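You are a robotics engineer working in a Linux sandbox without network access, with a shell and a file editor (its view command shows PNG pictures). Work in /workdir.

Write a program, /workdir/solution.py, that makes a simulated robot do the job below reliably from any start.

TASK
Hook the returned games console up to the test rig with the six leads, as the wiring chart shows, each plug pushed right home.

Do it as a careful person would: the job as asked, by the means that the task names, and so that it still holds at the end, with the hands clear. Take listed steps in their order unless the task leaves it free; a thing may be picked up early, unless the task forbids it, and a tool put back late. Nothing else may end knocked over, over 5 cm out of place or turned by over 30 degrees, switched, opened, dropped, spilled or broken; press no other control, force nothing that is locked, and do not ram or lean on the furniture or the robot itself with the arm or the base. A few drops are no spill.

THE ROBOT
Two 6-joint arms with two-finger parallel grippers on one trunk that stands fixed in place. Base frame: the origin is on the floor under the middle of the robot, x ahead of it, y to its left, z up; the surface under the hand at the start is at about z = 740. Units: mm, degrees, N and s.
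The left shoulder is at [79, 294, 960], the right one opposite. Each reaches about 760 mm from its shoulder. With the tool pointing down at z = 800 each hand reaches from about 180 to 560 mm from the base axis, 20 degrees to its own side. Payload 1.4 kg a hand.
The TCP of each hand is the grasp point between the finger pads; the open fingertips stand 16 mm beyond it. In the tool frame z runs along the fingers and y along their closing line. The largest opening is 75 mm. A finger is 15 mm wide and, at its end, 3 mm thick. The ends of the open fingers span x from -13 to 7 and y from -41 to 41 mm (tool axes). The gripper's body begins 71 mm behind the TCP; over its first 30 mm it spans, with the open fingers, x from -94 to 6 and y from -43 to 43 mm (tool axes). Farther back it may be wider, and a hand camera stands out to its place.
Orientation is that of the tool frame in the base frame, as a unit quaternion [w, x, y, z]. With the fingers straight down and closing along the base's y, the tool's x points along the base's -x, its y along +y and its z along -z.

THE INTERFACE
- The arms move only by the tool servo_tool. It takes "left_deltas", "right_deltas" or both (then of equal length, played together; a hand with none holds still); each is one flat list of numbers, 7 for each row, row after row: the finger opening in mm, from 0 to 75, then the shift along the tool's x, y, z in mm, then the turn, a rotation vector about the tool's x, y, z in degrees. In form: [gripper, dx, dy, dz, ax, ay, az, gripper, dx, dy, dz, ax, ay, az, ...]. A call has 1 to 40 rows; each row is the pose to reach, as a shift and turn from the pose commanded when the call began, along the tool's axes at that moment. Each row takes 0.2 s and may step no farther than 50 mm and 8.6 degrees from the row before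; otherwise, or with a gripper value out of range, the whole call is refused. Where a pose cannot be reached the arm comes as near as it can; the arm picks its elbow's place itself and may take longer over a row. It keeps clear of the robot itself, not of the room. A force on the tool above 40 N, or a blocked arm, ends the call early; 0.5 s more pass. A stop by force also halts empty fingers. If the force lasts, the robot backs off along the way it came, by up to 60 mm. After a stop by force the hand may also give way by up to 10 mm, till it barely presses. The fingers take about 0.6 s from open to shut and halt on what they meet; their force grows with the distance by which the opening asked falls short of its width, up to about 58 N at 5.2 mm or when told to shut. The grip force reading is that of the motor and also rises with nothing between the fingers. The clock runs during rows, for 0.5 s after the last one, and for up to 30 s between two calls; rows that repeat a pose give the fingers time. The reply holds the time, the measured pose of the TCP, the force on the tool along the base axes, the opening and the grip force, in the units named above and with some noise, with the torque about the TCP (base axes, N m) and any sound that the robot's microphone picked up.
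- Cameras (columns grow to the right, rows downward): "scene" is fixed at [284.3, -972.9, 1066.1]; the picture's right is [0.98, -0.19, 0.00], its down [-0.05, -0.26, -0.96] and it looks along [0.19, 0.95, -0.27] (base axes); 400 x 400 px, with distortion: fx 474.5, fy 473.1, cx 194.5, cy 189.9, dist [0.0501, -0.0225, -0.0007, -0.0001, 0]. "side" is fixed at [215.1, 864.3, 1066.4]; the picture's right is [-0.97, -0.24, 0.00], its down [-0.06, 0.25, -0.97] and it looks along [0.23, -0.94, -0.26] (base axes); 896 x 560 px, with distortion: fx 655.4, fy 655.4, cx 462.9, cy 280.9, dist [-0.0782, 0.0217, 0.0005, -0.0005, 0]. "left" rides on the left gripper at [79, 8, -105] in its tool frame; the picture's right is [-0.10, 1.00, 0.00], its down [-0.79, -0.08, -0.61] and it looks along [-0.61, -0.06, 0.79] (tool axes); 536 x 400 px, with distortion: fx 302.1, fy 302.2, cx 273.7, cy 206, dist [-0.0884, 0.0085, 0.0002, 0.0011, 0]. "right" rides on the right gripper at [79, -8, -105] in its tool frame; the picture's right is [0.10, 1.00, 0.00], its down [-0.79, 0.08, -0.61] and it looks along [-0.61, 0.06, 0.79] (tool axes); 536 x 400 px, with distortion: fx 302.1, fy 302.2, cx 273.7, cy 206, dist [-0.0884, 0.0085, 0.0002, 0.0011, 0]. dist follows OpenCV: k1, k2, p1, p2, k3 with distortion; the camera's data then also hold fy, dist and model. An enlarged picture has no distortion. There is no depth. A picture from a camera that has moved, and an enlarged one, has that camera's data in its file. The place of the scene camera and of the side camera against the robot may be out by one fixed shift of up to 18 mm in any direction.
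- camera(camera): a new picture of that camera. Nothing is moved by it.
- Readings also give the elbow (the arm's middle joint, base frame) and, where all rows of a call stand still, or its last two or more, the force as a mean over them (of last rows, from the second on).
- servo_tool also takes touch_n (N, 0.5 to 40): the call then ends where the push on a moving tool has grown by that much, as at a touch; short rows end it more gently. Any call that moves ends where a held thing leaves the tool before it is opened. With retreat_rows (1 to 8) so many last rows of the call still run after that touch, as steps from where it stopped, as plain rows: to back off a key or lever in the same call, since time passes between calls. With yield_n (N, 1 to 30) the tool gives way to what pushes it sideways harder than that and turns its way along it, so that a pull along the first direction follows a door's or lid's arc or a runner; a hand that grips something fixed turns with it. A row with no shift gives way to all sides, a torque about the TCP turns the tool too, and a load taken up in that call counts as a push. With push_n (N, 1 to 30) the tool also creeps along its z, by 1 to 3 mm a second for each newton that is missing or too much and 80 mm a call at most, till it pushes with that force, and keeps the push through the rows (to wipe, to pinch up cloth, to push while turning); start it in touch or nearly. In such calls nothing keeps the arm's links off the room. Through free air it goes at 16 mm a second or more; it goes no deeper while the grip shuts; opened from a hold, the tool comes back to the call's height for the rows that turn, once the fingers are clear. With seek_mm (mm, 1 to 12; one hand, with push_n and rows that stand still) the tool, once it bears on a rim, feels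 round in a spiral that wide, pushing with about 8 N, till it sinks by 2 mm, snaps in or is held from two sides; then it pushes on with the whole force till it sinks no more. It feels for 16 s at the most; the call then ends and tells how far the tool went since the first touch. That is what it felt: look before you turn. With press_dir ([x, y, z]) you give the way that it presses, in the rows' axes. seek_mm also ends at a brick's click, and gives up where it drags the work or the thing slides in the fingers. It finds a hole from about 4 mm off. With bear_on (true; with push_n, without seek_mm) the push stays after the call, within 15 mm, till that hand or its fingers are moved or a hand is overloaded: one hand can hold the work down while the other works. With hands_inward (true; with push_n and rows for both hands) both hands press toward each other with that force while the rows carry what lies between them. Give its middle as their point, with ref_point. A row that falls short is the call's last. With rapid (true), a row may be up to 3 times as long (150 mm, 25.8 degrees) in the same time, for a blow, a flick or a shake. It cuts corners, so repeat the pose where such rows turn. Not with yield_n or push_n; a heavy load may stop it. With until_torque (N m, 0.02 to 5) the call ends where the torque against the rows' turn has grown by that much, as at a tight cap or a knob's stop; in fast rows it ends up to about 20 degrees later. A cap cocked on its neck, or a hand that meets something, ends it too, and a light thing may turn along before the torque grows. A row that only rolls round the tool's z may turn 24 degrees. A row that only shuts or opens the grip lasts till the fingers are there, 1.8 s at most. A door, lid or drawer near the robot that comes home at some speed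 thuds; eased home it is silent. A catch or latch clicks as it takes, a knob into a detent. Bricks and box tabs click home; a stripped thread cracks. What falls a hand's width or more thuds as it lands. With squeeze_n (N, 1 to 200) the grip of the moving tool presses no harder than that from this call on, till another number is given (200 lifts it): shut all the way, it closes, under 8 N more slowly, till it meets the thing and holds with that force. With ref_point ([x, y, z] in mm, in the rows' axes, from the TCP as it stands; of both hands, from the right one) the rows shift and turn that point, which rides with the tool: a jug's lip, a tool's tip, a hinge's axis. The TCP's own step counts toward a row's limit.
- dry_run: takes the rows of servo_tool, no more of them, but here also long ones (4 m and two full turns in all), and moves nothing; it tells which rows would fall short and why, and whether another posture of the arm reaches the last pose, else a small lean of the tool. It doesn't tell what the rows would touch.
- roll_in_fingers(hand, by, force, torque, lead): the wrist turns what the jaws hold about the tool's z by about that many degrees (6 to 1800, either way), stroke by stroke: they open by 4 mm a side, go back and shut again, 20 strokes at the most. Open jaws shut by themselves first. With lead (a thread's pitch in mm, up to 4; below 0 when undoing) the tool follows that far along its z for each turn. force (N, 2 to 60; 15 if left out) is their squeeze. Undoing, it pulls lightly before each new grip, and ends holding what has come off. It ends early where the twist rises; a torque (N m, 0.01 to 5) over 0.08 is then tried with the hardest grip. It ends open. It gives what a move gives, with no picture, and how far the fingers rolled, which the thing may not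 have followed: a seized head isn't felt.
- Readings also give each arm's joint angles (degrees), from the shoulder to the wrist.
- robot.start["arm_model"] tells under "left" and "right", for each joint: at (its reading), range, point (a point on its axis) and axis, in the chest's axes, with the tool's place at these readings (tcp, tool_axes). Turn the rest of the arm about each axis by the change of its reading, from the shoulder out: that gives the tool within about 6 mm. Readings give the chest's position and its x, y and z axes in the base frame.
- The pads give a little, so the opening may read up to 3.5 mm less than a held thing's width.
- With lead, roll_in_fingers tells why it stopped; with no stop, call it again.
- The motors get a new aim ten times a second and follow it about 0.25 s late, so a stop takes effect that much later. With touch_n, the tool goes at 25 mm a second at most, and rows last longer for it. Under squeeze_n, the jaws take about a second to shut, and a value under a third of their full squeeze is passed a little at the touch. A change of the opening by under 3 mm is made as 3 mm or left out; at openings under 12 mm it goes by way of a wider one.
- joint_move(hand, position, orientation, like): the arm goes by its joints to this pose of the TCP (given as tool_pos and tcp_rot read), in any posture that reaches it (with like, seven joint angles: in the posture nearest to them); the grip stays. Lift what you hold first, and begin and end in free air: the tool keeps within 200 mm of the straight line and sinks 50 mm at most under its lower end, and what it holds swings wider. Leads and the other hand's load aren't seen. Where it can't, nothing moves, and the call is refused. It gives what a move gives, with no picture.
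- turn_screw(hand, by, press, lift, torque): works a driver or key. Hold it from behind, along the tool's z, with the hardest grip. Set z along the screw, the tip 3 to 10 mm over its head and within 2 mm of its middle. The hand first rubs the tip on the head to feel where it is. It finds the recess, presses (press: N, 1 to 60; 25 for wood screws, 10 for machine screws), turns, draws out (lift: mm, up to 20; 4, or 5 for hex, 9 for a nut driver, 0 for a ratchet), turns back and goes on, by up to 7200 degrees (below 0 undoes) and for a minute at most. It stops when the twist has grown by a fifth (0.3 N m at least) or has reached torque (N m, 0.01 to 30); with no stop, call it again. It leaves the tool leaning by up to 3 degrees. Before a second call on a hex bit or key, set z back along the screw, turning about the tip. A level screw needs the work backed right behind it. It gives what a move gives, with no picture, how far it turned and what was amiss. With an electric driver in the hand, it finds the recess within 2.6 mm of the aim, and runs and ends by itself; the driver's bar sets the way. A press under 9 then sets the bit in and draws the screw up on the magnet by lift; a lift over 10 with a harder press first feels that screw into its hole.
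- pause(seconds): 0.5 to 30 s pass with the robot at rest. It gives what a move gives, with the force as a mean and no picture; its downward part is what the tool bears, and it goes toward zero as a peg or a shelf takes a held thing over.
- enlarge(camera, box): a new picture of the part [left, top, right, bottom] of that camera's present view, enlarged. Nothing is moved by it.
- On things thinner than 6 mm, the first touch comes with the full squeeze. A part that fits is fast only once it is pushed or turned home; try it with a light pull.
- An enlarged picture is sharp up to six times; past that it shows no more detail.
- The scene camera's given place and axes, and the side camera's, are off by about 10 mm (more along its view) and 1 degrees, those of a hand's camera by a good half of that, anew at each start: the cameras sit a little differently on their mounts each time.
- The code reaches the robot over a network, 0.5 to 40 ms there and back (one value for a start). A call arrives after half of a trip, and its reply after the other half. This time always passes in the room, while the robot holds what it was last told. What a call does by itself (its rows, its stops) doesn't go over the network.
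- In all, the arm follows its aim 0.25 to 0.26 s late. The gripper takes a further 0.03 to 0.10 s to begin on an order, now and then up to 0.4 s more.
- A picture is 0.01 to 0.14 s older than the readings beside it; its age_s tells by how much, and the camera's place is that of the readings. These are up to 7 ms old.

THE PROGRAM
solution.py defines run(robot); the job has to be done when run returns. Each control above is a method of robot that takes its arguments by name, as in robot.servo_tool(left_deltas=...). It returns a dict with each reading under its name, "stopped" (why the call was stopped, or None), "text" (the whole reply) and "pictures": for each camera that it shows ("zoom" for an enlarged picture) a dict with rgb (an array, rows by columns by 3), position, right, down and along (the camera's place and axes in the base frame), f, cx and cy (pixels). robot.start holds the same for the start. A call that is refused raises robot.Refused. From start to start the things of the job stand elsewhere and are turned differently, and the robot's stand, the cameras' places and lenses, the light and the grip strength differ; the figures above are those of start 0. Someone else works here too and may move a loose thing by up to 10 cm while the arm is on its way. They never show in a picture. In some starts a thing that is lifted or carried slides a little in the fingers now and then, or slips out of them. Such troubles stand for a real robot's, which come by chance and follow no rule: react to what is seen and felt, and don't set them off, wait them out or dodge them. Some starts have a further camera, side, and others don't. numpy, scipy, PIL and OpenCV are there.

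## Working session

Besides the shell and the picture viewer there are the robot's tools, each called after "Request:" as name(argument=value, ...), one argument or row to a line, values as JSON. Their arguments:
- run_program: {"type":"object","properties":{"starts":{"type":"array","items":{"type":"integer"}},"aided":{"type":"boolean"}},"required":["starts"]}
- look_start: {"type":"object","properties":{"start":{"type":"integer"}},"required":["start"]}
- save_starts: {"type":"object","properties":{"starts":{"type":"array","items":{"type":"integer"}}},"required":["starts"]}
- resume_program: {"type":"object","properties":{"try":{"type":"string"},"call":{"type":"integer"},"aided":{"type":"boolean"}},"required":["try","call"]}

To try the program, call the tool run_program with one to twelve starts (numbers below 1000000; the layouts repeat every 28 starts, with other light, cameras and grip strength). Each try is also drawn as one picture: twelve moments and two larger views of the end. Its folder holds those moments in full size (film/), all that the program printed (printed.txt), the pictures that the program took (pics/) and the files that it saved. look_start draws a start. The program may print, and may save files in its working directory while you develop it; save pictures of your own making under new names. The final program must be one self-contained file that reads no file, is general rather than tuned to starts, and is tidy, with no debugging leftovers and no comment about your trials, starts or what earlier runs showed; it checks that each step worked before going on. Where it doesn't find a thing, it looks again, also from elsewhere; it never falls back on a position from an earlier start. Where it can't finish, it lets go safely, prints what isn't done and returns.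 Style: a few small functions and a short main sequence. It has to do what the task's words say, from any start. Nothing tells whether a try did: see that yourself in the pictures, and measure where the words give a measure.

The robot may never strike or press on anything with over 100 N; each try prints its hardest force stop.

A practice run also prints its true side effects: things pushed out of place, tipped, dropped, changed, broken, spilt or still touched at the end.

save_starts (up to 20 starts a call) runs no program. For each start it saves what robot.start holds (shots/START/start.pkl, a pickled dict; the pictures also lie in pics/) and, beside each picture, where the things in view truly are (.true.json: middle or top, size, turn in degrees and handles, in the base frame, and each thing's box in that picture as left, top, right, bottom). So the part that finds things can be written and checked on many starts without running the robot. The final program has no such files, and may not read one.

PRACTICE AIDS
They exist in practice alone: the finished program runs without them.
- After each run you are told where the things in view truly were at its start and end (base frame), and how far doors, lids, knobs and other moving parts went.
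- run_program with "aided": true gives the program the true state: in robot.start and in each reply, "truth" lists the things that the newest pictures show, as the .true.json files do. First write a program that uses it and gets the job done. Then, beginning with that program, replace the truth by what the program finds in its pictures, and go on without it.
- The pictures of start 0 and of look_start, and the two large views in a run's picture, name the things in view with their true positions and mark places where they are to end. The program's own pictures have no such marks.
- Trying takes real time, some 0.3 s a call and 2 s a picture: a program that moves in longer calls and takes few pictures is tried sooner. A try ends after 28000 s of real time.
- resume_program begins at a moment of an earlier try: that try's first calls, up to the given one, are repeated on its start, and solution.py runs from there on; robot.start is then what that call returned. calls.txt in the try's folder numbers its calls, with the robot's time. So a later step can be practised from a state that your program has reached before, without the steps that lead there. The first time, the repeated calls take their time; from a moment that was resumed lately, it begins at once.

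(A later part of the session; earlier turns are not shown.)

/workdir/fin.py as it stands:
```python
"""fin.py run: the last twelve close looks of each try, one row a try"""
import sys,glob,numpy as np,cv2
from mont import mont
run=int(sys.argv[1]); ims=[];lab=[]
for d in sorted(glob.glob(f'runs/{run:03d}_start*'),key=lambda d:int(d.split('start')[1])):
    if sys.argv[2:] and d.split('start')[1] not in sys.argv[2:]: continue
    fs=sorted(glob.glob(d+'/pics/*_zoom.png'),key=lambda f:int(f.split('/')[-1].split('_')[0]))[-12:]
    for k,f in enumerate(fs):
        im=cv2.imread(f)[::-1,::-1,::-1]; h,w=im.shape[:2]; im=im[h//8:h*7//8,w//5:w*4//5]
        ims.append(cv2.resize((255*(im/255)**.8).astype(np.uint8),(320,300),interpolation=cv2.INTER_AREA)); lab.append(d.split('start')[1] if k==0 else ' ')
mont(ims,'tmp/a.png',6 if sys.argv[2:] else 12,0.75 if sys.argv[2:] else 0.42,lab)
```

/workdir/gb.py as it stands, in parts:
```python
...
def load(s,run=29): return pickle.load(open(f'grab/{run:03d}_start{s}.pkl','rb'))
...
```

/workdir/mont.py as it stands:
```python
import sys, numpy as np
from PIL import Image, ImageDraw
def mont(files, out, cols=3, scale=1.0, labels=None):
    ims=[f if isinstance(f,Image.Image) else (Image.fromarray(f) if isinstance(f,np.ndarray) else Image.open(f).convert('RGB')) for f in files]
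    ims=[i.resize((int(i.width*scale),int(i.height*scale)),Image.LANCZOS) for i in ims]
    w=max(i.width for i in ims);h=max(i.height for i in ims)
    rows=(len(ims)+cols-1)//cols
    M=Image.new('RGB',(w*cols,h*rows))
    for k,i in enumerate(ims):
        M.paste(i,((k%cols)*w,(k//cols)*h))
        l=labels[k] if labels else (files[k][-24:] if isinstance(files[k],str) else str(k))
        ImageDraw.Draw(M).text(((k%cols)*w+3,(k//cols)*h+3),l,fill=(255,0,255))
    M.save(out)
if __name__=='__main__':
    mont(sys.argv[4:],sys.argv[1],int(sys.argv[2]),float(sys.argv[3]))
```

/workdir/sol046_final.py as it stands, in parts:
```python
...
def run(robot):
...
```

View /workdir/tmp/a.png

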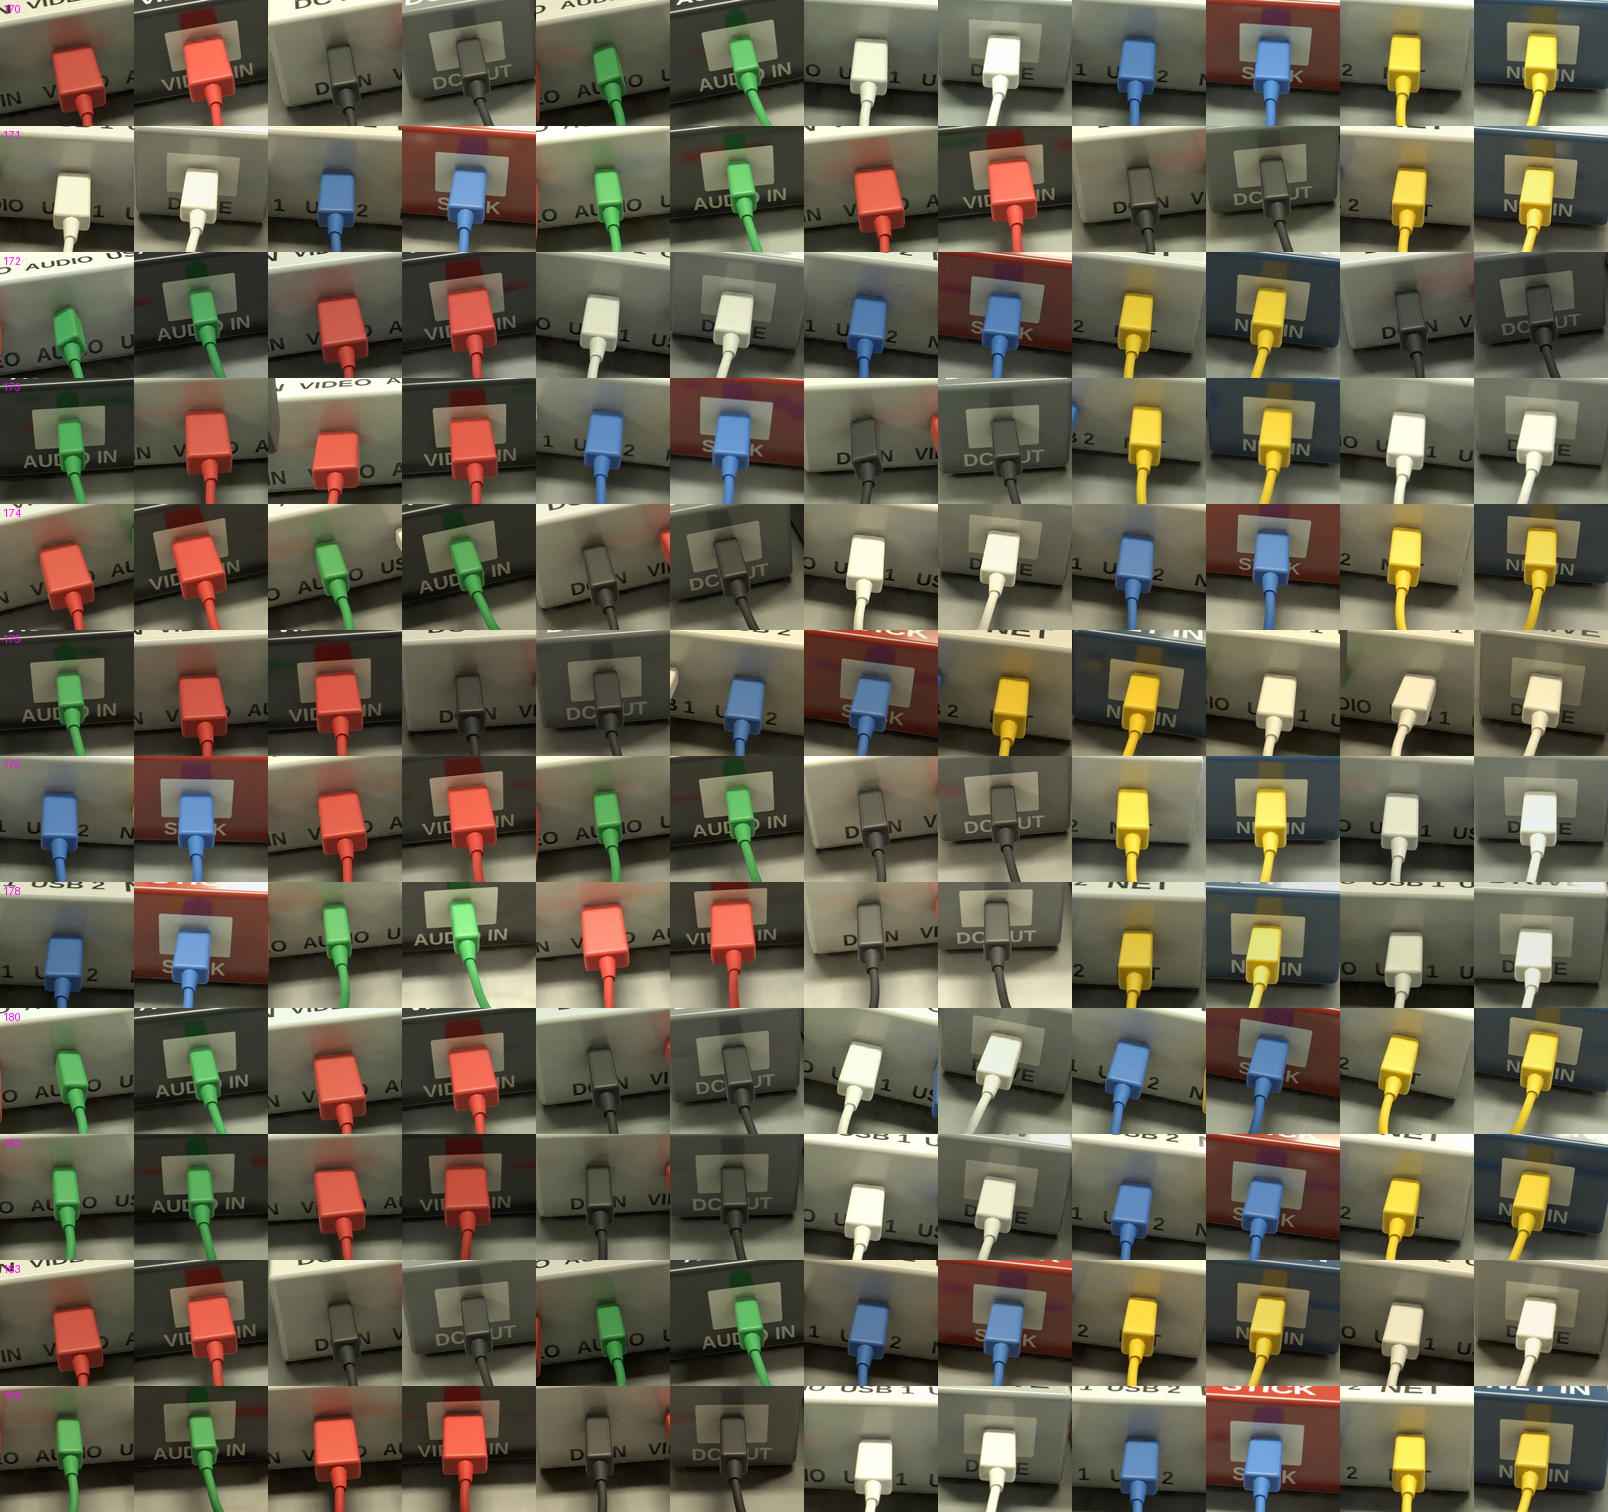

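View /workdir/tmp/b.png

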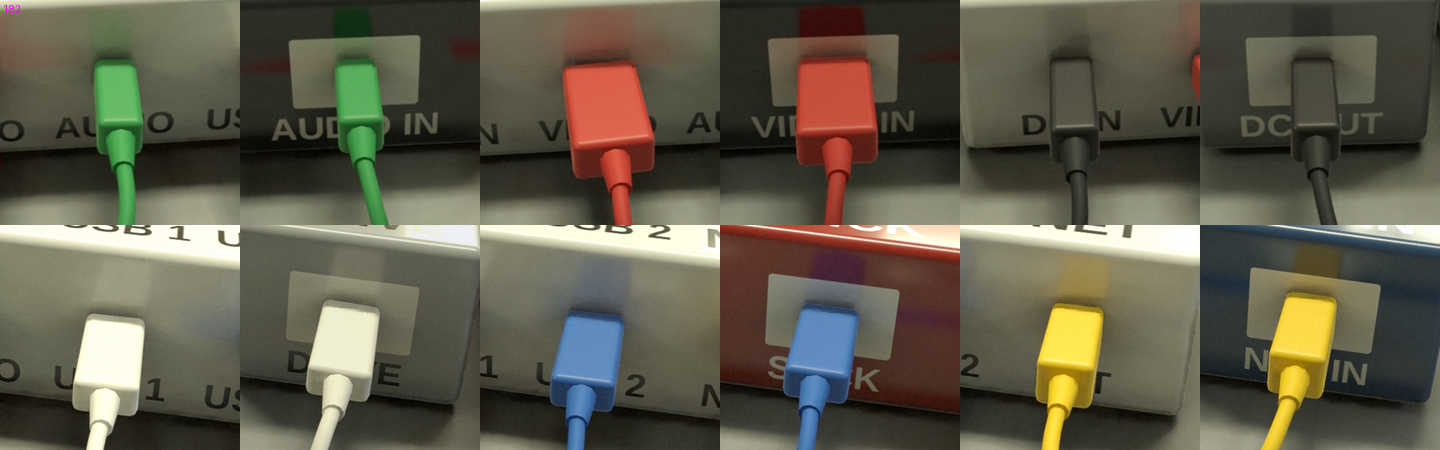

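Request:
run_program(
  starts=[187,189,190,191,192,193,235,250,209,213,214,205],
)

```text
start 187: the program ran to its end; ended at 1268 s after 1005 calls; force stops 0; side effects: none; picture: runs/047_start187/film.png
truly, at the start (base frame, mm): black lead middle [353.0, 151.0, 742.0]; black plug middle [368.0, 360.0, 746.0], turned -4.0 degrees; black plug middle [338.0, -57.0, 746.0], turned 176.0 degrees; red lead middle [482.0, 168.0, 742.0]; red plug middle [478.0, 376.0, 746.0], turned 1.0 degrees; red plug middle [486.0, -39.0, 746.0], turned -179.0 degrees; green lead middle [409.0, 138.0, 743.0]; green plug middle [431.0, 305.0, 746.0], turned -7.0 degrees; green plug middle [387.0, -28.0, 746.0], turned 173.0 degrees; white lead middle [358.0, -292.0, 742.0]; white plug middle [377.0, -131.0, 745.0], turned -3.0 degrees; white plug middle [321.0, -452.0, 745.0], turned 164.0 degrees; blue lead middle [457.0, -335.0, 742.0]; blue plug middle [459.0, -127.0, 745.0], turned -1.0 degrees; blue plug middle [455.0, -544.0, 745.0], turned 179.0 degrees; yellow lead middle [385.0, -349.0, 742.0]
truly, at the end (base frame, mm): black lead middle [441.0, 168.0, 763.0]; black plug middle [519.0, 317.0, 774.0], turned -90.0 degrees; black plug middle [520.0, 19.0, 774.0], turned -91.0 degrees; red lead middle [425.0, 93.0, 754.0]; red plug middle [517.0, 212.0, 774.0], turned -90.0 degrees; red plug middle [519.0, -28.0, 773.0], turned -89.0 degrees; green lead middle [450.0, 32.0, 763.0]; green plug middle [523.0, 137.0, 774.0], turned -90.0 degrees; green plug middle [524.0, -73.0, 774.0], turned -90.0 degrees; white lead middle [442.0, -214.0, 764.0]; white plug middle [520.0, -120.0, 774.0], turned -88.0 degrees; white plug middle [519.0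, -305.0, 774.0], turned -90.0 degrees; blue lead middle [425.0, -283.0, 755.0]; blue plug middle [520.0, -166.0, 774.0], turned -89.0 degrees; blue plug middle [519.0, -405.0, 774.0], turned -90.0 degrees; yellow lead middle [440.0, -359.0, 761.0]

start 189: the program ran to its end; ended at 1214 s after 979 calls; force stops 1, the hardest at 40 N; side effects: none; picture: runs/047_start189/film.png
truly, at the start (base frame, mm): black lead middle [377.0, 158.0, 742.0]; black plug middle [371.0, 367.0, 746.0], turned 5.0 degrees; black plug middle [367.0, -51.0, 746.0], turned 176.0 degrees; red lead middle [491.0, 256.0, 742.0]; red plug middle [495.0, 463.0, 746.0], turned -1.0 degrees; red plug middle [486.0, 48.0, 746.0], turned 179.0 degrees; green lead middle [416.0, 291.0, 743.0]; green plug middle [387.0, 456.0, 746.0], turned 10.0 degrees; green plug middle [446.0, 125.0, 746.0], turned -170.0 degrees; white lead middle [450.0, -188.0, 742.0]; white plug middle [445.0, -25.0, 745.0], turned 2.0 degrees; white plug middle [455.0, -351.0, 745.0], turned -178.0 degrees; blue lead middle [500.0, -254.0, 742.0]; blue plug middle [508.0, -46.0, 745.0], turned -2.0 degrees; blue plug middle [491.0, -462.0, 745.0], turned 178.0 degrees; yellow lead middle [365.0, -181.0, 742.0]
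truly, at the end (base frame, mm): black lead middle [440.0, 272.0, 762.0]; black plug middle [519.0, 417.0, 774.0], turned -89.0 degrees; black plug middle [520.0, 122.0, 774.0], turned -92.0 degrees; red lead middle [423.0, 194.0, 754.0]; red plug middle [517.0, 312.0, 774.0], turned -90.0 degrees; red plug middle [519.0, 76.0, 774.0], turned -90.0 degrees; green lead middle [449.0, 135.0, 763.0]; green plug middle [523.0, 237.0, 774.0], turned -90.0 degrees; green plug middle [524.0, 30.0, 774.0], turned -90.0 degrees; white lead middle [443.0, -114.0, 761.0]; white plug middle [519.0, -18.0, 774.0], turned -86.0 degrees; white plug middle [518.0, -205.0, 774.0], turned -90.0 degrees; blue lead middle [426.0, -184.0, 754.0]; blue plug middle [520.0, -62.0, 774.0], turned -90.0 degrees; blue plug middle [518.0, -305.0, 774.0], turned -90.0 degrees; yellow lead middle [442.0, -258.0, 763.0]

start 190: the program ran to its end; ended at 1449 s after 1094 calls; force stops 0; side effects: none; picture: runs/047_start190/film.png
truly, at the start (base frame, mm): black lead middle [395.0, 128.0, 742.0]; black plug middle [412.0, 336.0, 746.0], turned -5.0 degrees; black plug middle [377.0, -80.0, 746.0], turned 175.0 degrees; red lead middle [426.0, -11.0, 743.0]; red plug middle [487.0, 188.0, 746.0], turned -17.0 degrees; red plug middle [369.0, -210.0, 746.0], turned 164.0 degrees; green lead middle [468.0, 58.0, 743.0]; green plug middle [439.0, 223.0, 746.0], turned 9.0 degrees; green plug middle [496.0, -108.0, 746.0], turned -170.0 degrees; white lead middle [442.0, -368.0, 742.0]; white plug middle [445.0, -204.0, 745.0], turned -1.0 degrees; white plug middle [439.0, -531.0, 745.0], turned 179.0 degrees; blue lead middle [480.0, -388.0, 742.0]; blue plug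 middle [480.0, -180.0, 745.0], turned 0.0 degrees; blue plug middle [480.0, -596.0, 745.0], turned -180.0 degrees; yellow lead middle [392.0, -321.0, 742.0]
truly, at the end (base frame, mm): black lead middle [444.0, 117.0, 759.0]; black plug middle [519.0, 267.0, 774.0], turned -90.0 degrees; black plug middle [520.0, -34.0, 774.0], turned -91.0 degrees; red lead middle [439.0, 26.0, 757.0]; red plug middle [517.0, 162.0, 774.0], turned -90.0 degrees; red plug middle [519.0, -81.0, 774.0], turned -89.0 degrees; green lead middle [454.0, -18.0, 757.0]; green plug middle [523.0, 87.0, 774.0], turned -89.0 degrees; green plug middle [524.0, -126.0, 774.0], turned -91.0 degrees; white lead middle [442.0, -269.0, 759.0]; white plug middle [520.0, -173.0, 773.0], turned -88.0 degrees; white plug middle [518.0, -355.0, 774.0], turned -90.0 degrees; blue lead middle [424.0, -334.0, 755.0]; blue plug middle [520.0, -219.0, 774.0], turned -89.0 degrees; blue plug middle [518.0, -455.0, 774.0], turned -91.0 degrees; yellow lead middle [438.0, -411.0, 762.0]

start 191: the program ran to its end; ended at 1268 s after 980 calls; force stops 0; side effects: none; picture: runs/047_start191/film.png
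truly, at the start (base frame, mm): black lead middle [332.0, 191.0, 742.0]; black plug middle [379.0, 395.0, 746.0], turned -13.0 degrees; black plug middle [285.0, -12.0, 746.0], turned 167.0 degrees; red lead middle [477.0, 202.0, 742.0]; red plug middle [477.0, 410.0, 746.0], turned 0.0 degrees; red plug middle [476.0, -5.0, 746.0], turned 180.0 degrees; green lead middle [433.0, 197.0, 743.0]; green plug middle [429.0, 365.0, 746.0], turned 1.0 degrees; green plug middle [437.0, 29.0, 746.0], turned -179.0 degrees; white lead middle [440.0, -268.0, 742.0]; white plug middle [444.0, -104.0, 745.0], turned -1.0 degrees; white plug middle [436.0, -431.0, 745.0], turned 179.0 degrees; blue lead middle [493.0, -336.0, 742.0]; blue plug middle [482.0, -128.0, 745.0], turned 3.0 degrees; blue plug middle [504.0, -544.0, 745.0], turned -177.0 degrees; yellow lead middle [329.0, -220.0, 742.0]
truly, at the end (base frame, mm): black lead middle [442.0, 217.0, 762.0]; black plug middle [519.0, 367.0, 774.0], turned -90.0 degrees; black plug middle [520.0, 66.0, 774.0], turned -92.0 degrees; red lead middle [425.0, 142.0, 754.0]; red plug middle [517.0, 262.0, 774.0], turned -90.0 degrees; red plug middle [519.0, 20.0, 773.0], turned -90.0 degrees; green lead middle [451.0, 81.0, 763.0]; green plug middle [523.0, 187.0, 774.0], turned -90.0 degrees; green plug middle [524.0, -26.0, 774.0], turned -91.0 degrees; white lead middle [442.0, -164.0, 761.0]; white plug middle [520.0, -72.0, 774.0], turned -89.0 degrees; white plug middle [518.0, -254.0, 774.0], turned -92.0 degrees; blue lead middle [424.0, -237.0, 754.0]; blue plug middle [520.0, -118.0, 774.0], turned -90.0 degrees; blue plug middle [518.0, -355.0, 774.0], turned -90.0 degrees; yellow lead middle [439.0, -312.0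, 762.0]

start 192: the program ran to its end; ended at 1359 s after 1044 calls; force stops 0; side effects: none; picture: runs/047_start192/film.png
truly, at the start (base frame, mm): black lead middle [363.0, 206.0, 742.0]; black plug middle [334.0, 412.0, 746.0], turned 8.0 degrees; black plug middle [392.0, -1.0, 746.0], turned -172.0 degrees; red lead middle [494.0, 201.0, 742.0]; red plug middle [507.0, 408.0, 746.0], turned -4.0 degrees; red plug middle [480.0, -6.0, 746.0], turned 176.0 degrees; green lead middle [441.0, 250.0, 743.0]; green plug middle [433.0, 418.0, 746.0], turned 3.0 degrees; green plug middle [449.0, 82.0, 746.0], turned -177.0 degrees; white lead middle [445.0, -288.0, 742.0]; white plug middle [445.0, -125.0, 745.0], turned 0.0 degrees; white plug middle [445.0, -451.0, 745.0], turned 180.0 degrees; blue lead middle [480.0, -288.0, 742.0]; blue plug middle [480.0, -80.0, 745.0], turned 0.0 degrees; blue plug middle [480.0, -496.0, 745.0], turned -180.0 degrees; yellow lead middle [323.0, -212.0, 742.0]
truly, at the end (base frame, mm): black lead middle [442.0, 216.0, 763.0]; black plug middle [519.0, 367.0, 774.0], turned -89.0 degrees; black plug middle [520.0, 67.0, 774.0], turned -91.0 degrees; red lead middle [425.0, 142.0, 754.0]; red plug middle [517.0, 262.0, 774.0], turned -90.0 degrees; red plug middle [519.0, 21.0, 773.0], turned -90.0 degrees; green lead middle [451.0, 81.0, 763.0]; green plug middle [523.0, 187.0, 774.0], turned -90.0 degrees; green plug middle [524.0, -26.0, 774.0], turned -90.0 degrees; white lead middle [445.0, -158.0, 760.0]; white plug middle [519.0, -72.0, 773.0], turned -91.0 degrees; white plug middle [518.0, -255.0, 774.0], turned -91.0 degrees; blue lead middle [424.0, -232.0, 756.0]; blue plug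 middle [520.0, -118.0, 774.0], turned -89.0 degrees; blue plug middle [518.0, -354.0, 774.0], turned -92.0 degrees; yellow lead middle [440.0, -311.0, 762.0]

start 193: the program ran to its end; ended at 1252 s after 995 calls; force stops 2, the hardest at 41 N; side effects: none; picture: runs/047_start193/film.png
truly, at the start (base frame, mm): black lead middle [323.0, 41.0, 742.0]; black plug middle [389.0, 239.0, 746.0], turned -18.0 degrees; black plug middle [257.0, -157.0, 746.0], turned 162.0 degrees; red lead middle [487.0, 143.0, 742.0]; red plug middle [496.0, 350.0, 746.0], turned -3.0 degrees; red plug middle [478.0, -65.0, 746.0], turned 177.0 degrees; green lead middle [433.0, 117.0, 743.0]; green plug middle [438.0, 285.0, 746.0], turned -2.0 degrees; green plug middle [429.0, -51.0, 746.0], turned 178.0 degrees; white lead middle [436.0, -417.0, 742.0]; white plug middle [430.0, -254.0, 745.0], turned 2.0 degrees; white plug middle [443.0, -581.0, 745.0], turned -178.0 degrees; blue lead middle [463.0, -367.0, 742.0]; blue plug middle [444.0, -159.0, 745.0], turned 5.0 degrees; blue plug middle [483.0, -574.0, 745.0], turned -175.0 degrees; yellow lead middle [362.0, -316.0, 742.0]
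truly, at the end (base frame, mm): black lead middle [441.0, 120.0, 763.0]; black plug middle [519.0, 267.0, 774.0], turned -90.0 degrees; black plug middle [520.0, -29.0, 774.0], turned -92.0 degrees; red lead middle [424.0, 44.0, 754.0]; red plug middle [517.0, 162.0, 774.0], turned -90.0 degrees; red plug middle [519.0, -76.0, 774.0], turned -90.0 degrees; green lead middle [450.0, -16.0, 763.0]; green plug middle [523.0, 87.0, 774.0], turned -90.0 degrees; green plug middle [524.0, -122.0, 774.0], turned -91.0 degrees; white lead middle [443.0, -264.0, 760.0]; white plug middle [520.0, -169.0, 774.0], turned -88.0 degrees; white plug middle [518.0, -354.0, 774.0], turned -91.0 degrees; blue lead middle [425.0, -331.0, 756.0]; blue plug middle [520.0, -214.0, 774.0], turned -90.0 degrees; blue plug middle [519.0, -454.0, 774.0], turned -91.0 degrees; yellow lead middle [441.0, -409.0, 763.0]

start 235: the program ran to its end; ended at 1260 s after 989 calls; force stops 0; side effects: none; picture: runs/047_start235/film.png
truly, at the start (base frame, mm): black lead middle [504.0, 122.0, 742.0]; black plug middle [509.0, 330.0, 746.0], turned -1.0 degrees; black plug middle [500.0, -87.0, 746.0], turned 179.0 degrees; red lead middle [486.0, 299.0, 742.0]; red plug middle [484.0, 507.0, 746.0], turned 1.0 degrees; red plug middle [488.0, 92.0, 746.0], turned -179.0 degrees; green lead middle [387.0, 219.0, 743.0]; green plug middle [382.0, 387.0, 746.0], turned 2.0 degrees; green plug middle [392.0, 51.0, 746.0], turned -178.0 degrees; white lead middle [335.0, -178.0, 742.0]; white plug middle [331.0, -15.0, 745.0], turned 1.0 degrees; white plug middle [338.0, -342.0, 745.0], turned -179.0 degrees; blue lead middle [397.0, -227.0, 742.0]; blue plug middle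 [456.0, -27.0, 745.0], turned -13.0 degrees; blue plug middle [341.0, -427.0, 745.0], turned 164.0 degrees; yellow lead middle [429.0, -271.0, 744.0]
truly, at the end (base frame, mm): black lead middle [444.0, 271.0, 762.0]; black plug middle [519.0, 417.0, 774.0], turned 22.0 degrees; black plug middle [520.0, 122.0, 774.0], turned 114.0 degrees; red lead middle [424.0, 191.0, 755.0]; red plug middle [517.0, 312.0, 774.0], turned -90.0 degrees; red plug middle [519.0, 76.0, 773.0], turned -90.0 degrees; green lead middle [449.0, 134.0, 765.0]; green plug middle [523.0, 237.0, 774.0], turned 35.0 degrees; green plug middle [524.0, 30.0, 774.0], turned 51.0 degrees; white lead middle [443.0, -112.0, 765.0]; white plug middle [520.0, -16.0, 774.0], turned -89.0 degrees; white plug middle [518.0, -205.0, 774.0], turned -90.0 degrees; blue lead middle [425.0, -181.0, 756.0]; blue plug middle [520.0, -62.0, 774.0], turned -89.0 degrees; blue plug middle [518.0, -305.0, 774.0], turned -91.0 degrees; yellow lead middle [443.0, -259.0, 755.0]

start 250: the program ran to its end; ended at 1379 s after 1055 calls; force stops 1, the hardest at 40 N; side effects: none; picture: runs/047_start250/film.png
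truly, at the start (base frame, mm): black lead middle [306.0, 84.0, 742.0]; black plug middle [327.0, 291.0, 746.0], turned -6.0 degrees; black plug middle [286.0, -124.0, 746.0], turned 174.0 degrees; red lead middle [480.0, 152.0, 742.0]; red plug middle [480.0, 360.0, 746.0], turned 0.0 degrees; red plug middle [480.0, -55.0, 746.0], turned -180.0 degrees; green lead middle [439.0, 173.0, 743.0]; green plug middle [445.0, 341.0, 746.0], turned -2.0 degrees; green plug middle [432.0, 5.0, 746.0], turned 178.0 degrees; white lead middle [388.0, -311.0, 742.0]; white plug middle [340.0, -154.0, 745.0], turned 13.0 degrees; white plug middle [434.0, -468.0, 745.0], turned -168.0 degrees; blue lead middle [472.0, -363.0, 742.0]; blue plug middle [474.0, -154.0, 745.0], turned 0.0 degrees; blue plug middle [471.0, -571.0, 745.0], turned 180.0 degrees; yellow lead middle [366.0, -346.0, 744.0]
truly, at the end (base frame, mm): black lead middle [436.0, 178.0, 761.0]; black plug middle [519.0, 317.0, 774.0], turned -89.0 degrees; black plug middle [520.0, 34.0, 774.0], turned -91.0 degrees; red lead middle [421.0, 97.0, 754.0]; red plug middle [517.0, 212.0, 774.0], turned -90.0 degrees; red plug middle [519.0, -13.0, 773.0], turned -90.0 degrees; green lead middle [447.0, 40.0, 760.0]; green plug middle [523.0, 137.0, 774.0], turned -90.0 degrees; green plug middle [524.0, -59.0, 774.0], turned -90.0 degrees; white lead middle [461.0, -209.0, 763.0]; white plug middle [520.0, -105.0, 774.0], turned -91.0 degrees; white plug middle [518.0, -305.0, 773.0], turned -89.0 degrees; blue lead middle [429.0, -280.0, 753.0]; blue plug middle [520.0, -151.0, 773.0], turned -90.0 degrees; blue plug middle [519.0, -405.0, 773.0], turned -90.0 degrees; yellow lead middle [449.0, -349.0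, 762.0]

start 209: the program ran to its end; ended at 1217 s after 951 calls; force stops 0; side effects: none; picture: runs/047_start209/film.png
truly, at the start (base frame, mm): black lead middle [341.0, 207.0, 742.0]; black plug middle [399.0, 407.0, 746.0], turned -16.0 degrees; black plug middle [281.0, 7.0, 746.0], turned 162.0 degrees; red lead middle [480.0, 252.0, 742.0]; red plug middle [480.0, 460.0, 746.0], turned 0.0 degrees; red plug middle [480.0, 45.0, 746.0], turned -180.0 degrees; green lead middle [445.0, 252.0, 743.0]; green plug middle [445.0, 420.0, 746.0], turned 0.0 degrees; green plug middle [445.0, 84.0, 746.0], turned -180.0 degrees; white lead middle [323.0, -162.0, 744.0]; white plug middle [312.0, 1.0, 746.0], turned 5.0 degrees; white plug middle [321.0, -326.0, 745.0], turned 177.0 degrees; blue lead middle [466.0, -239.0, 742.0]; blue plug middle [444.0, -32.0, 745.0], turned 6.0 degrees; blue plug middle [487.0, -447.0, 745.0], turned -174.0 degrees; yellow lead middle [292.0, -128.0, 742.0]
truly, at the end (base frame, mm): black lead middle [442.0, 269.0, 763.0]; black plug middle [519.0, 417.0, 774.0], turned -89.0 degrees; black plug middle [520.0, 117.0, 774.0], turned -92.0 degrees; red lead middle [425.0, 192.0, 754.0]; red plug middle [517.0, 312.0, 774.0], turned -90.0 degrees; red plug middle [519.0, 70.0, 773.0], turned -90.0 degrees; green lead middle [451.0, 131.0, 763.0]; green plug middle [523.0, 237.0, 774.0], turned -90.0 degrees; green plug middle [524.0, 24.0, 774.0], turned -90.0 degrees; white lead middle [441.0, -118.0, 761.0]; white plug middle [519.0, -23.0, 773.0], turned -85.0 degrees; white plug middle [518.0, -205.0, 774.0], turned -90.0 degrees; blue lead middle [425.0, -183.0, 755.0]; blue plug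 middle [520.0, -68.0, 773.0], turned -90.0 degrees; blue plug middle [519.0, -305.0, 774.0], turned -90.0 degrees; yellow lead middle [440.0, -260.0, 763.0]

start 213: the program ran to its end; ended at 1914 s after 1521 calls; force stops 1, the hardest at 86 N; side effects: none; picture: runs/047_start213/film.png
truly, at the start (base frame, mm): black lead middle [380.0, 52.0, 742.0]; black plug middle [409.0, 259.0, 746.0], turned -8.0 degrees; black plug middle [349.0, -154.0, 746.0], turned 171.0 degrees; red lead middle [496.0, 138.0, 742.0]; red plug middle [490.0, 346.0, 746.0], turned 2.0 degrees; red plug middle [502.0, -69.0, 746.0], turned -178.0 degrees; green lead middle [367.0, 96.0, 743.0]; green plug middle [370.0, 264.0, 746.0], turned 0.0 degrees; green plug middle [360.0, -72.0, 749.0], turned 178.0 degrees; white lead middle [444.0, -370.0, 742.0]; white plug middle [446.0, -206.0, 745.0], turned -1.0 degrees; white plug middle [443.0, -533.0, 745.0], turned 179.0 degrees; blue lead middle [495.0, -382.0, 742.0]; blue plug middle [505.0, -174.0, 745.0], turned -3.0 degrees; blue plug middle [484.0, -590.0, 745.0], turned 177.0 degrees; yellow lead middle [420.0, -315.0, 742.0]
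truly, at the end (base frame, mm): black lead middle [436.0, 130.0, 755.0]; black plug middle [519.0, 267.0, 774.0], turned -90.0 degrees; black plug middle [520.0, -14.0, 774.0], turned -93.0 degrees; red lead middle [464.0, 51.0, 769.0]; red plug middle [517.0, 162.0, 773.0], turned -89.0 degrees; red plug middle [516.0, -60.0, 774.0], turned -94.0 degrees; green lead middle [443.0, -7.0, 765.0]; green plug middle [523.0, 87.0, 774.0], turned -90.0 degrees; green plug middle [520.0, -106.0, 774.0], turned -93.0 degrees; white lead middle [461.0, -275.0, 763.0]; white plug middle [507.0, -159.0, 773.0], turned -74.0 degrees; white plug middle [518.0, -355.0, 773.0], turned -90.0 degrees; blue lead middle [434.0, -336.0, 759.0]; blue plug middle [510.0, -198.0, 773.0], turned -92.0 degrees; blue plug middle [518.0, -456.0, 774.0], turned -89.0 degrees; yellow lead middle [443.0, -398.0, 759.0]

start 214: the program ran to its end; ended at 1233 s after 958 calls; force stops 0; side effects: none; picture: runs/047_start214/film.png
truly, at the start (base frame, mm): black lead middle [345.0, 314.0, 743.0]; black plug middle [339.0, 522.0, 746.0], turned 1.0 degrees; black plug middle [381.0, 109.0, 747.0], turned -160.0 degrees; red lead middle [373.0, 237.0, 742.0]; red plug middle [376.0, 444.0, 746.0], turned -1.0 degrees; red plug middle [369.0, 30.0, 746.0], turned -179.0 degrees; green lead middle [453.0, 348.0, 743.0]; green plug middle [460.0, 516.0, 746.0], turned -2.0 degrees; green plug middle [446.0, 180.0, 746.0], turned 178.0 degrees; white lead middle [325.0, -76.0, 742.0]; white plug middle [317.0, 87.0, 745.0], turned 3.0 degrees; white plug middle [334.0, -239.0, 745.0], turned -177.0 degrees; blue lead middle [477.0, -182.0, 742.0]; blue plug middle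 [470.0, 27.0, 745.0], turned 2.0 degrees; blue plug middle [483.0, -390.0, 745.0], turned -178.0 degrees; yellow lead middle [430.0, -160.0, 742.0]
truly, at the end (base frame, mm): black lead middle [444.0, 311.0, 759.0]; black plug middle [518.0, 467.0, 774.0], turned -90.0 degrees; black plug middle [520.0, 165.0, 774.0], turned -91.0 degrees; red lead middle [437.0, 239.0, 756.0]; red plug middle [517.0, 362.0, 774.0], turned -90.0 degrees; red plug middle [519.0, 118.0, 774.0], turned -89.0 degrees; green lead middle [453.0, 180.0, 759.0]; green plug middle [523.0, 287.0, 774.0], turned -90.0 degrees; green plug middle [524.0, 72.0, 774.0], turned -91.0 degrees; white lead middle [442.0, -66.0, 765.0]; white plug middle [520.0, 26.0, 774.0], turned -89.0 degrees; white plug middle [518.0, -155.0, 774.0], turned -89.0 degrees; blue lead middle [424.0, -135.0, 755.0]; blue plug middle [520.0, -20.0, 773.0], turned -89.0 degrees; blue plug middle [518.0, -255.0, 774.0], turned -90.0 degrees; yellow lead middle [439.0, -213.0, 761.0]

start 205: the program ran to its end; ended at 1260 s after 987 calls; force stops 0; side effects: none; picture: runs/047_start205/film.png
truly, at the start (base frame, mm): black lead middle [349.0, 215.0, 742.0]; black plug middle [400.0, 417.0, 746.0], turned -16.0 degrees; black plug middle [305.0, 11.0, 746.0], turned 167.0 degrees; red lead middle [507.0, 195.0, 742.0]; red plug middle [506.0, 403.0, 746.0], turned 0.0 degrees; red plug middle [507.0, -12.0, 746.0], turned -180.0 degrees; green lead middle [366.0, 176.0, 744.0]; green plug middle [335.0, 341.0, 747.0], turned 18.0 degrees; green plug middle [373.0, 9.0, 746.0], turned -178.0 degrees; white lead middle [351.0, -226.0, 742.0]; white plug middle [354.0, -63.0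, 745.0], turned -1.0 degrees; white plug middle [348.0, -390.0, 745.0], turned 179.0 degrees; blue lead middle [403.0, -286.0, 744.0]; blue plug middle [453.0, -86.0, 745.0], turned -20.0 degrees; blue plug middle [357.0, -488.0, 745.0], turned 165.0 degrees; yellow lead middle [404.0, -283.0, 743.0]
truly, at the end (base frame, mm): black lead middle [440.0, 220.0, 763.0]; black plug middle [519.0, 367.0, 774.0], turned -90.0 degrees; black plug middle [520.0, 73.0, 774.0], turned -92.0 degrees; red lead middle [424.0, 141.0, 754.0]; red plug middle [517.0, 262.0, 774.0], turned -90.0 degrees; red plug middle [519.0, 26.0, 773.0], turned -90.0 degrees; green lead middle [449.0, 86.0, 763.0]; green plug middle [523.0, 187.0, 774.0], turned -89.0 degrees; green plug middle [524.0, -20.0, 774.0], turned -90.0 degrees; white lead middle [443.0, -162.0, 765.0]; white plug middle [520.0, -66.0, 774.0], turned -89.0 degrees; white plug middle [518.0, -255.0, 775.0], turned -90.0 degrees; blue lead middle [425.0, -231.0, 755.0]; blue plug middle [520.0, -112.0, 774.0], turned -89.0 degrees; blue plug middle [518.0, -355.0, 774.0], turned -91.0 degrees; yellow lead middle [444.0, -308.0, 756.0]
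```

```bash
cd /workdir; cat runs/047_start*/printed.txt; python3 fin.py 47 213 235; grep -v "servo_tool$\|camera$\|enlarge$" runs/047_start213/calls.txt | head -20; ls runs/047_start213/film
```

```text
1 0.8 s joint_move
3 4.0 s joint_move
1182 1494.6 s joint_move
00_0s.png
01_46s.png
02_104s.png
03_169s.png
04_267s.png
05_423s.png
06_685s.png
07_848s.png
08_1046s.png
09_1289s.png
10_1587s.png
11_1914s.png
```

View /workdir/tmp/a.png

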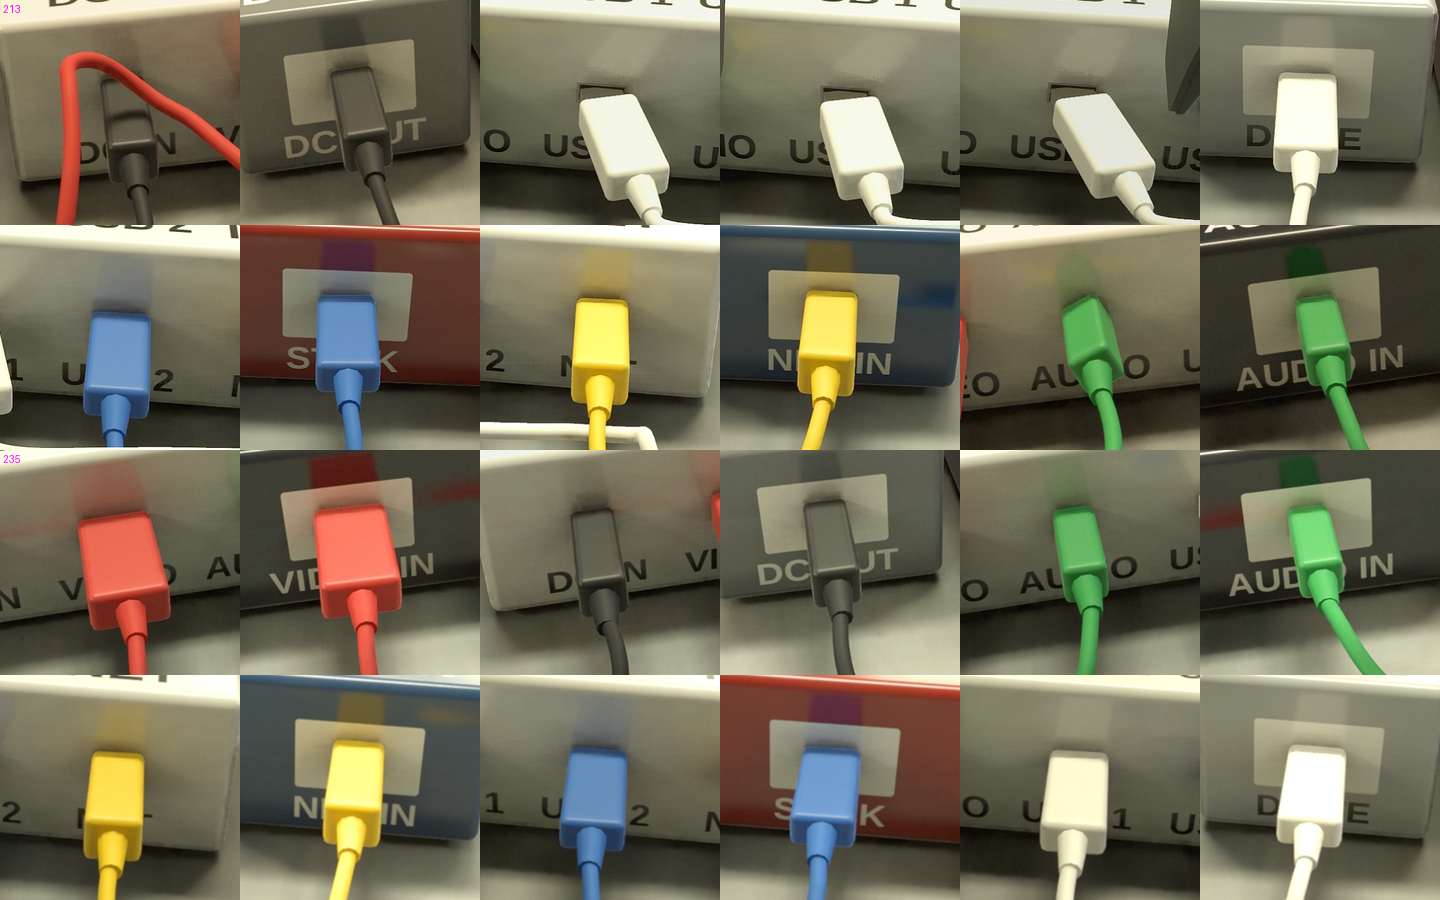

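View /workdir/runs/047_start213/film.png

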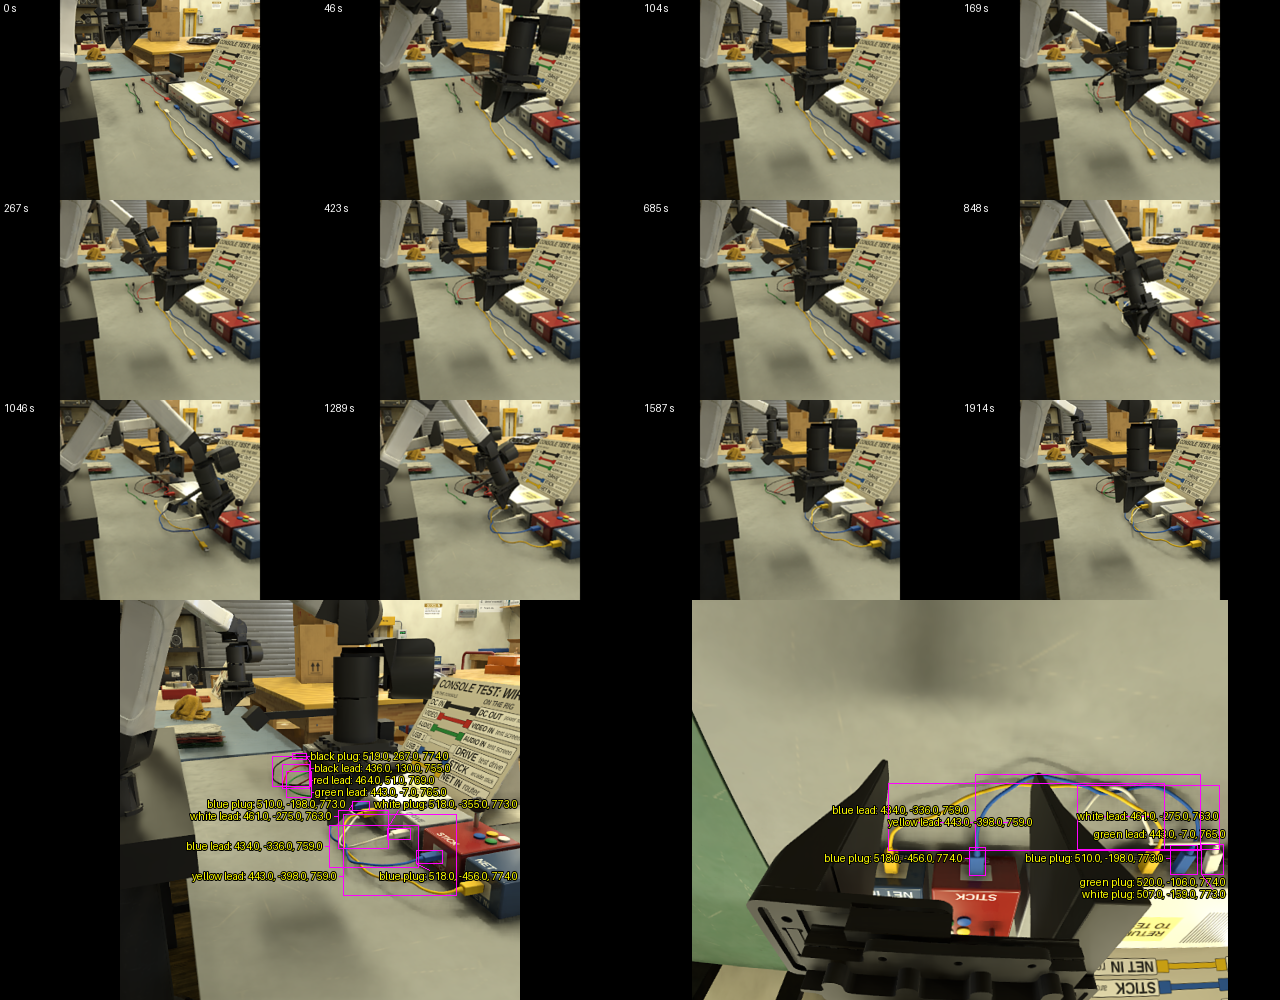

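```bash
cd /workdir; ls runs/047_start213/pics | grep png | sort -n | awk 'NR<12' | tr '\n' ' '; echo; head -24 runs/047_start213/calls.txt | tr '\n' ';'; echo; ls runs/047_start213/pics | grep png | sort -n | tail -3; sed -n '1170,1190p' runs/047_start213/calls.txt | tr '\n' ';'; cat runs/047_start213/pics/$(ls runs/047_start213/pics | grep json | sort -n | sed -n 300p)
```

```text
000_left.png 000_right.png 000_scene.png 000_side.png 007_left.png 009_left.png 011_left.png 014_left.png 017_left.png 019_left.png 021_left.png 
1 0.8 s joint_move;2 3.3 s servo_tool;3 4.0 s joint_move;4 6.2 s servo_tool;5 7.5 s servo_tool;6 7.5 s camera;7 8.8 s servo_tool;8 8.8 s camera;9 10.1 s servo_tool;10 10.2 s camera;11 11.6 s servo_tool;12 11.6 s camera;13 17.7 s servo_tool;14 17.7 s camera;15 21.2 s servo_tool;16 21.2 s camera;17 22.5 s servo_tool;18 22.5 s camera;19 23.9 s servo_tool;20 23.9 s camera;21 24.9 s servo_tool;22 24.9 s camera;23 26.2 s servo_tool;24 26.2 s camera;
1585_zoom.png
1587_left.png
1588_zoom.png
1170 1489.8 s enlarge;1171 1490.4 s camera;1172 1491.2 s enlarge;1173 1491.5 s camera;1174 1491.5 s camera;1175 1491.6 s camera;1176 1491.6 s camera;1177 1491.7 s camera;1178 1491.7 s camera;1179 1491.7 s camera;1180 1491.8 s camera;1181 1491.8 s camera;1182 1494.6 s joint_move;1183 1497.3 s servo_tool;1184 1500.3 s servo_tool;1185 1500.3 s camera;1186 1501.2 s enlarge;1187 1503.4 s servo_tool;1188 1503.4 s camera;1189 1504.3 s enlarge;1190 1506.9 s servo_tool;{"position": [364.1, -299.0, 838.1], "right": [0.8895, 0.4553, -0.0378], "down": [0.2371, -0.3895, 0.8899], "along": [0.3904, -0.8006, -0.4545], "f": 1214.6, "cx": 287.7, "cy": 387.5, "age_s": 0.035}
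```

```bash
cd /workdir; cat > pf.py <<'EOF'
"""pf.py run.start cols scale calls : pictures of a try without a record"""
import sys,glob,numpy as np,cv2,json
from mont import mont
r,s=sys.argv[1].split('.'); d=f'runs/{int(r):03d}_start{s}'
fs=sorted([f for f in glob.glob(d+'/pics/*.png') if '/000_' not in f],key=lambda f:int(f.split('/')[-1].split('_')[0]))
calls=[(int(l.split()[0]),l.split()[1]) for l in open(d+'/calls.txt') if l.split()[-1] in('camera','enlarge')]
assert len(fs)==len(calls),(len(fs),len(calls))
ims=[];lab=[]
for n in eval('['+sys.argv[4]+']'):
    k=max(i for i,c in enumerate(calls) if c[0]<=n); im=cv2.imread(fs[k])[::-1,::-1,::-1]; j=json.load(open(fs[k][:-3]+'json'))
    ims.append(cv2.resize((255*(im/255)**.8).astype(np.uint8),(536,400),interpolation=cv2.INTER_AREA)); lab.append(f"{calls[k]} {np.int32(j['position'])}")
mont(ims,'tmp/a.png',int(sys.argv[2]),float(sys.argv[3]),lab)
EOF
sed -n '1120,1172p' runs/047_start213/calls.txt | awk '{printf "%s:%s:%s ",$1,$2,substr($4,1,1)}'; python3 pf.py 47.213 5 0.58 '1120,1126,1132,1138,1144,1150,1156,1160,1163,1166,1169,1170,1171,1172,1173,1185,1186,1188,1192,1200'
```

```text
1120:1464.0:c 1121:1464.7:e 1122:1465.0:c 1123:1465.0:c 1124:1465.1:c 1125:1465.1:c 1126:1465.2:c 1127:1465.2:c 1128:1465.2:c 1129:1465.2:c 1130:1465.3:c 1131:1467.1:c 1132:1468.3:e 1133:1468.9:c 1134:1470.1:e 1135:1470.7:c 1136:1471.9:e 1137:1472.6:c 1138:1473.3:e 1139:1473.6:c 1140:1473.7:c 1141:1473.7:c 1142:1473.7:c 1143:1473.8:c 1144:1473.8:c 1145:1473.8:c 1146:1473.9:c 1147:1473.9:c 1148:1475.9:c 1149:1477.2:e 1150:1477.8:c 1151:1479.1:e 1152:1479.7:c 1153:1480.9:e 1154:1481.5:c 1155:1482.3:e 1156:1482.6:c 1157:1482.7:c 1158:1482.7:c 1159:1482.7:c 1160:1482.8:c 1161:1482.8:c 1162:1482.8:c 1163:1482.9:c 1164:1482.9:c 1165:1484.8:c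 1166:1486.1:e 1167:1486.7:c 1168:1487.9:e 1169:1488.6:c 1170:1489.8:e 1171:1490.4:c 1172:1491.2:e 
```

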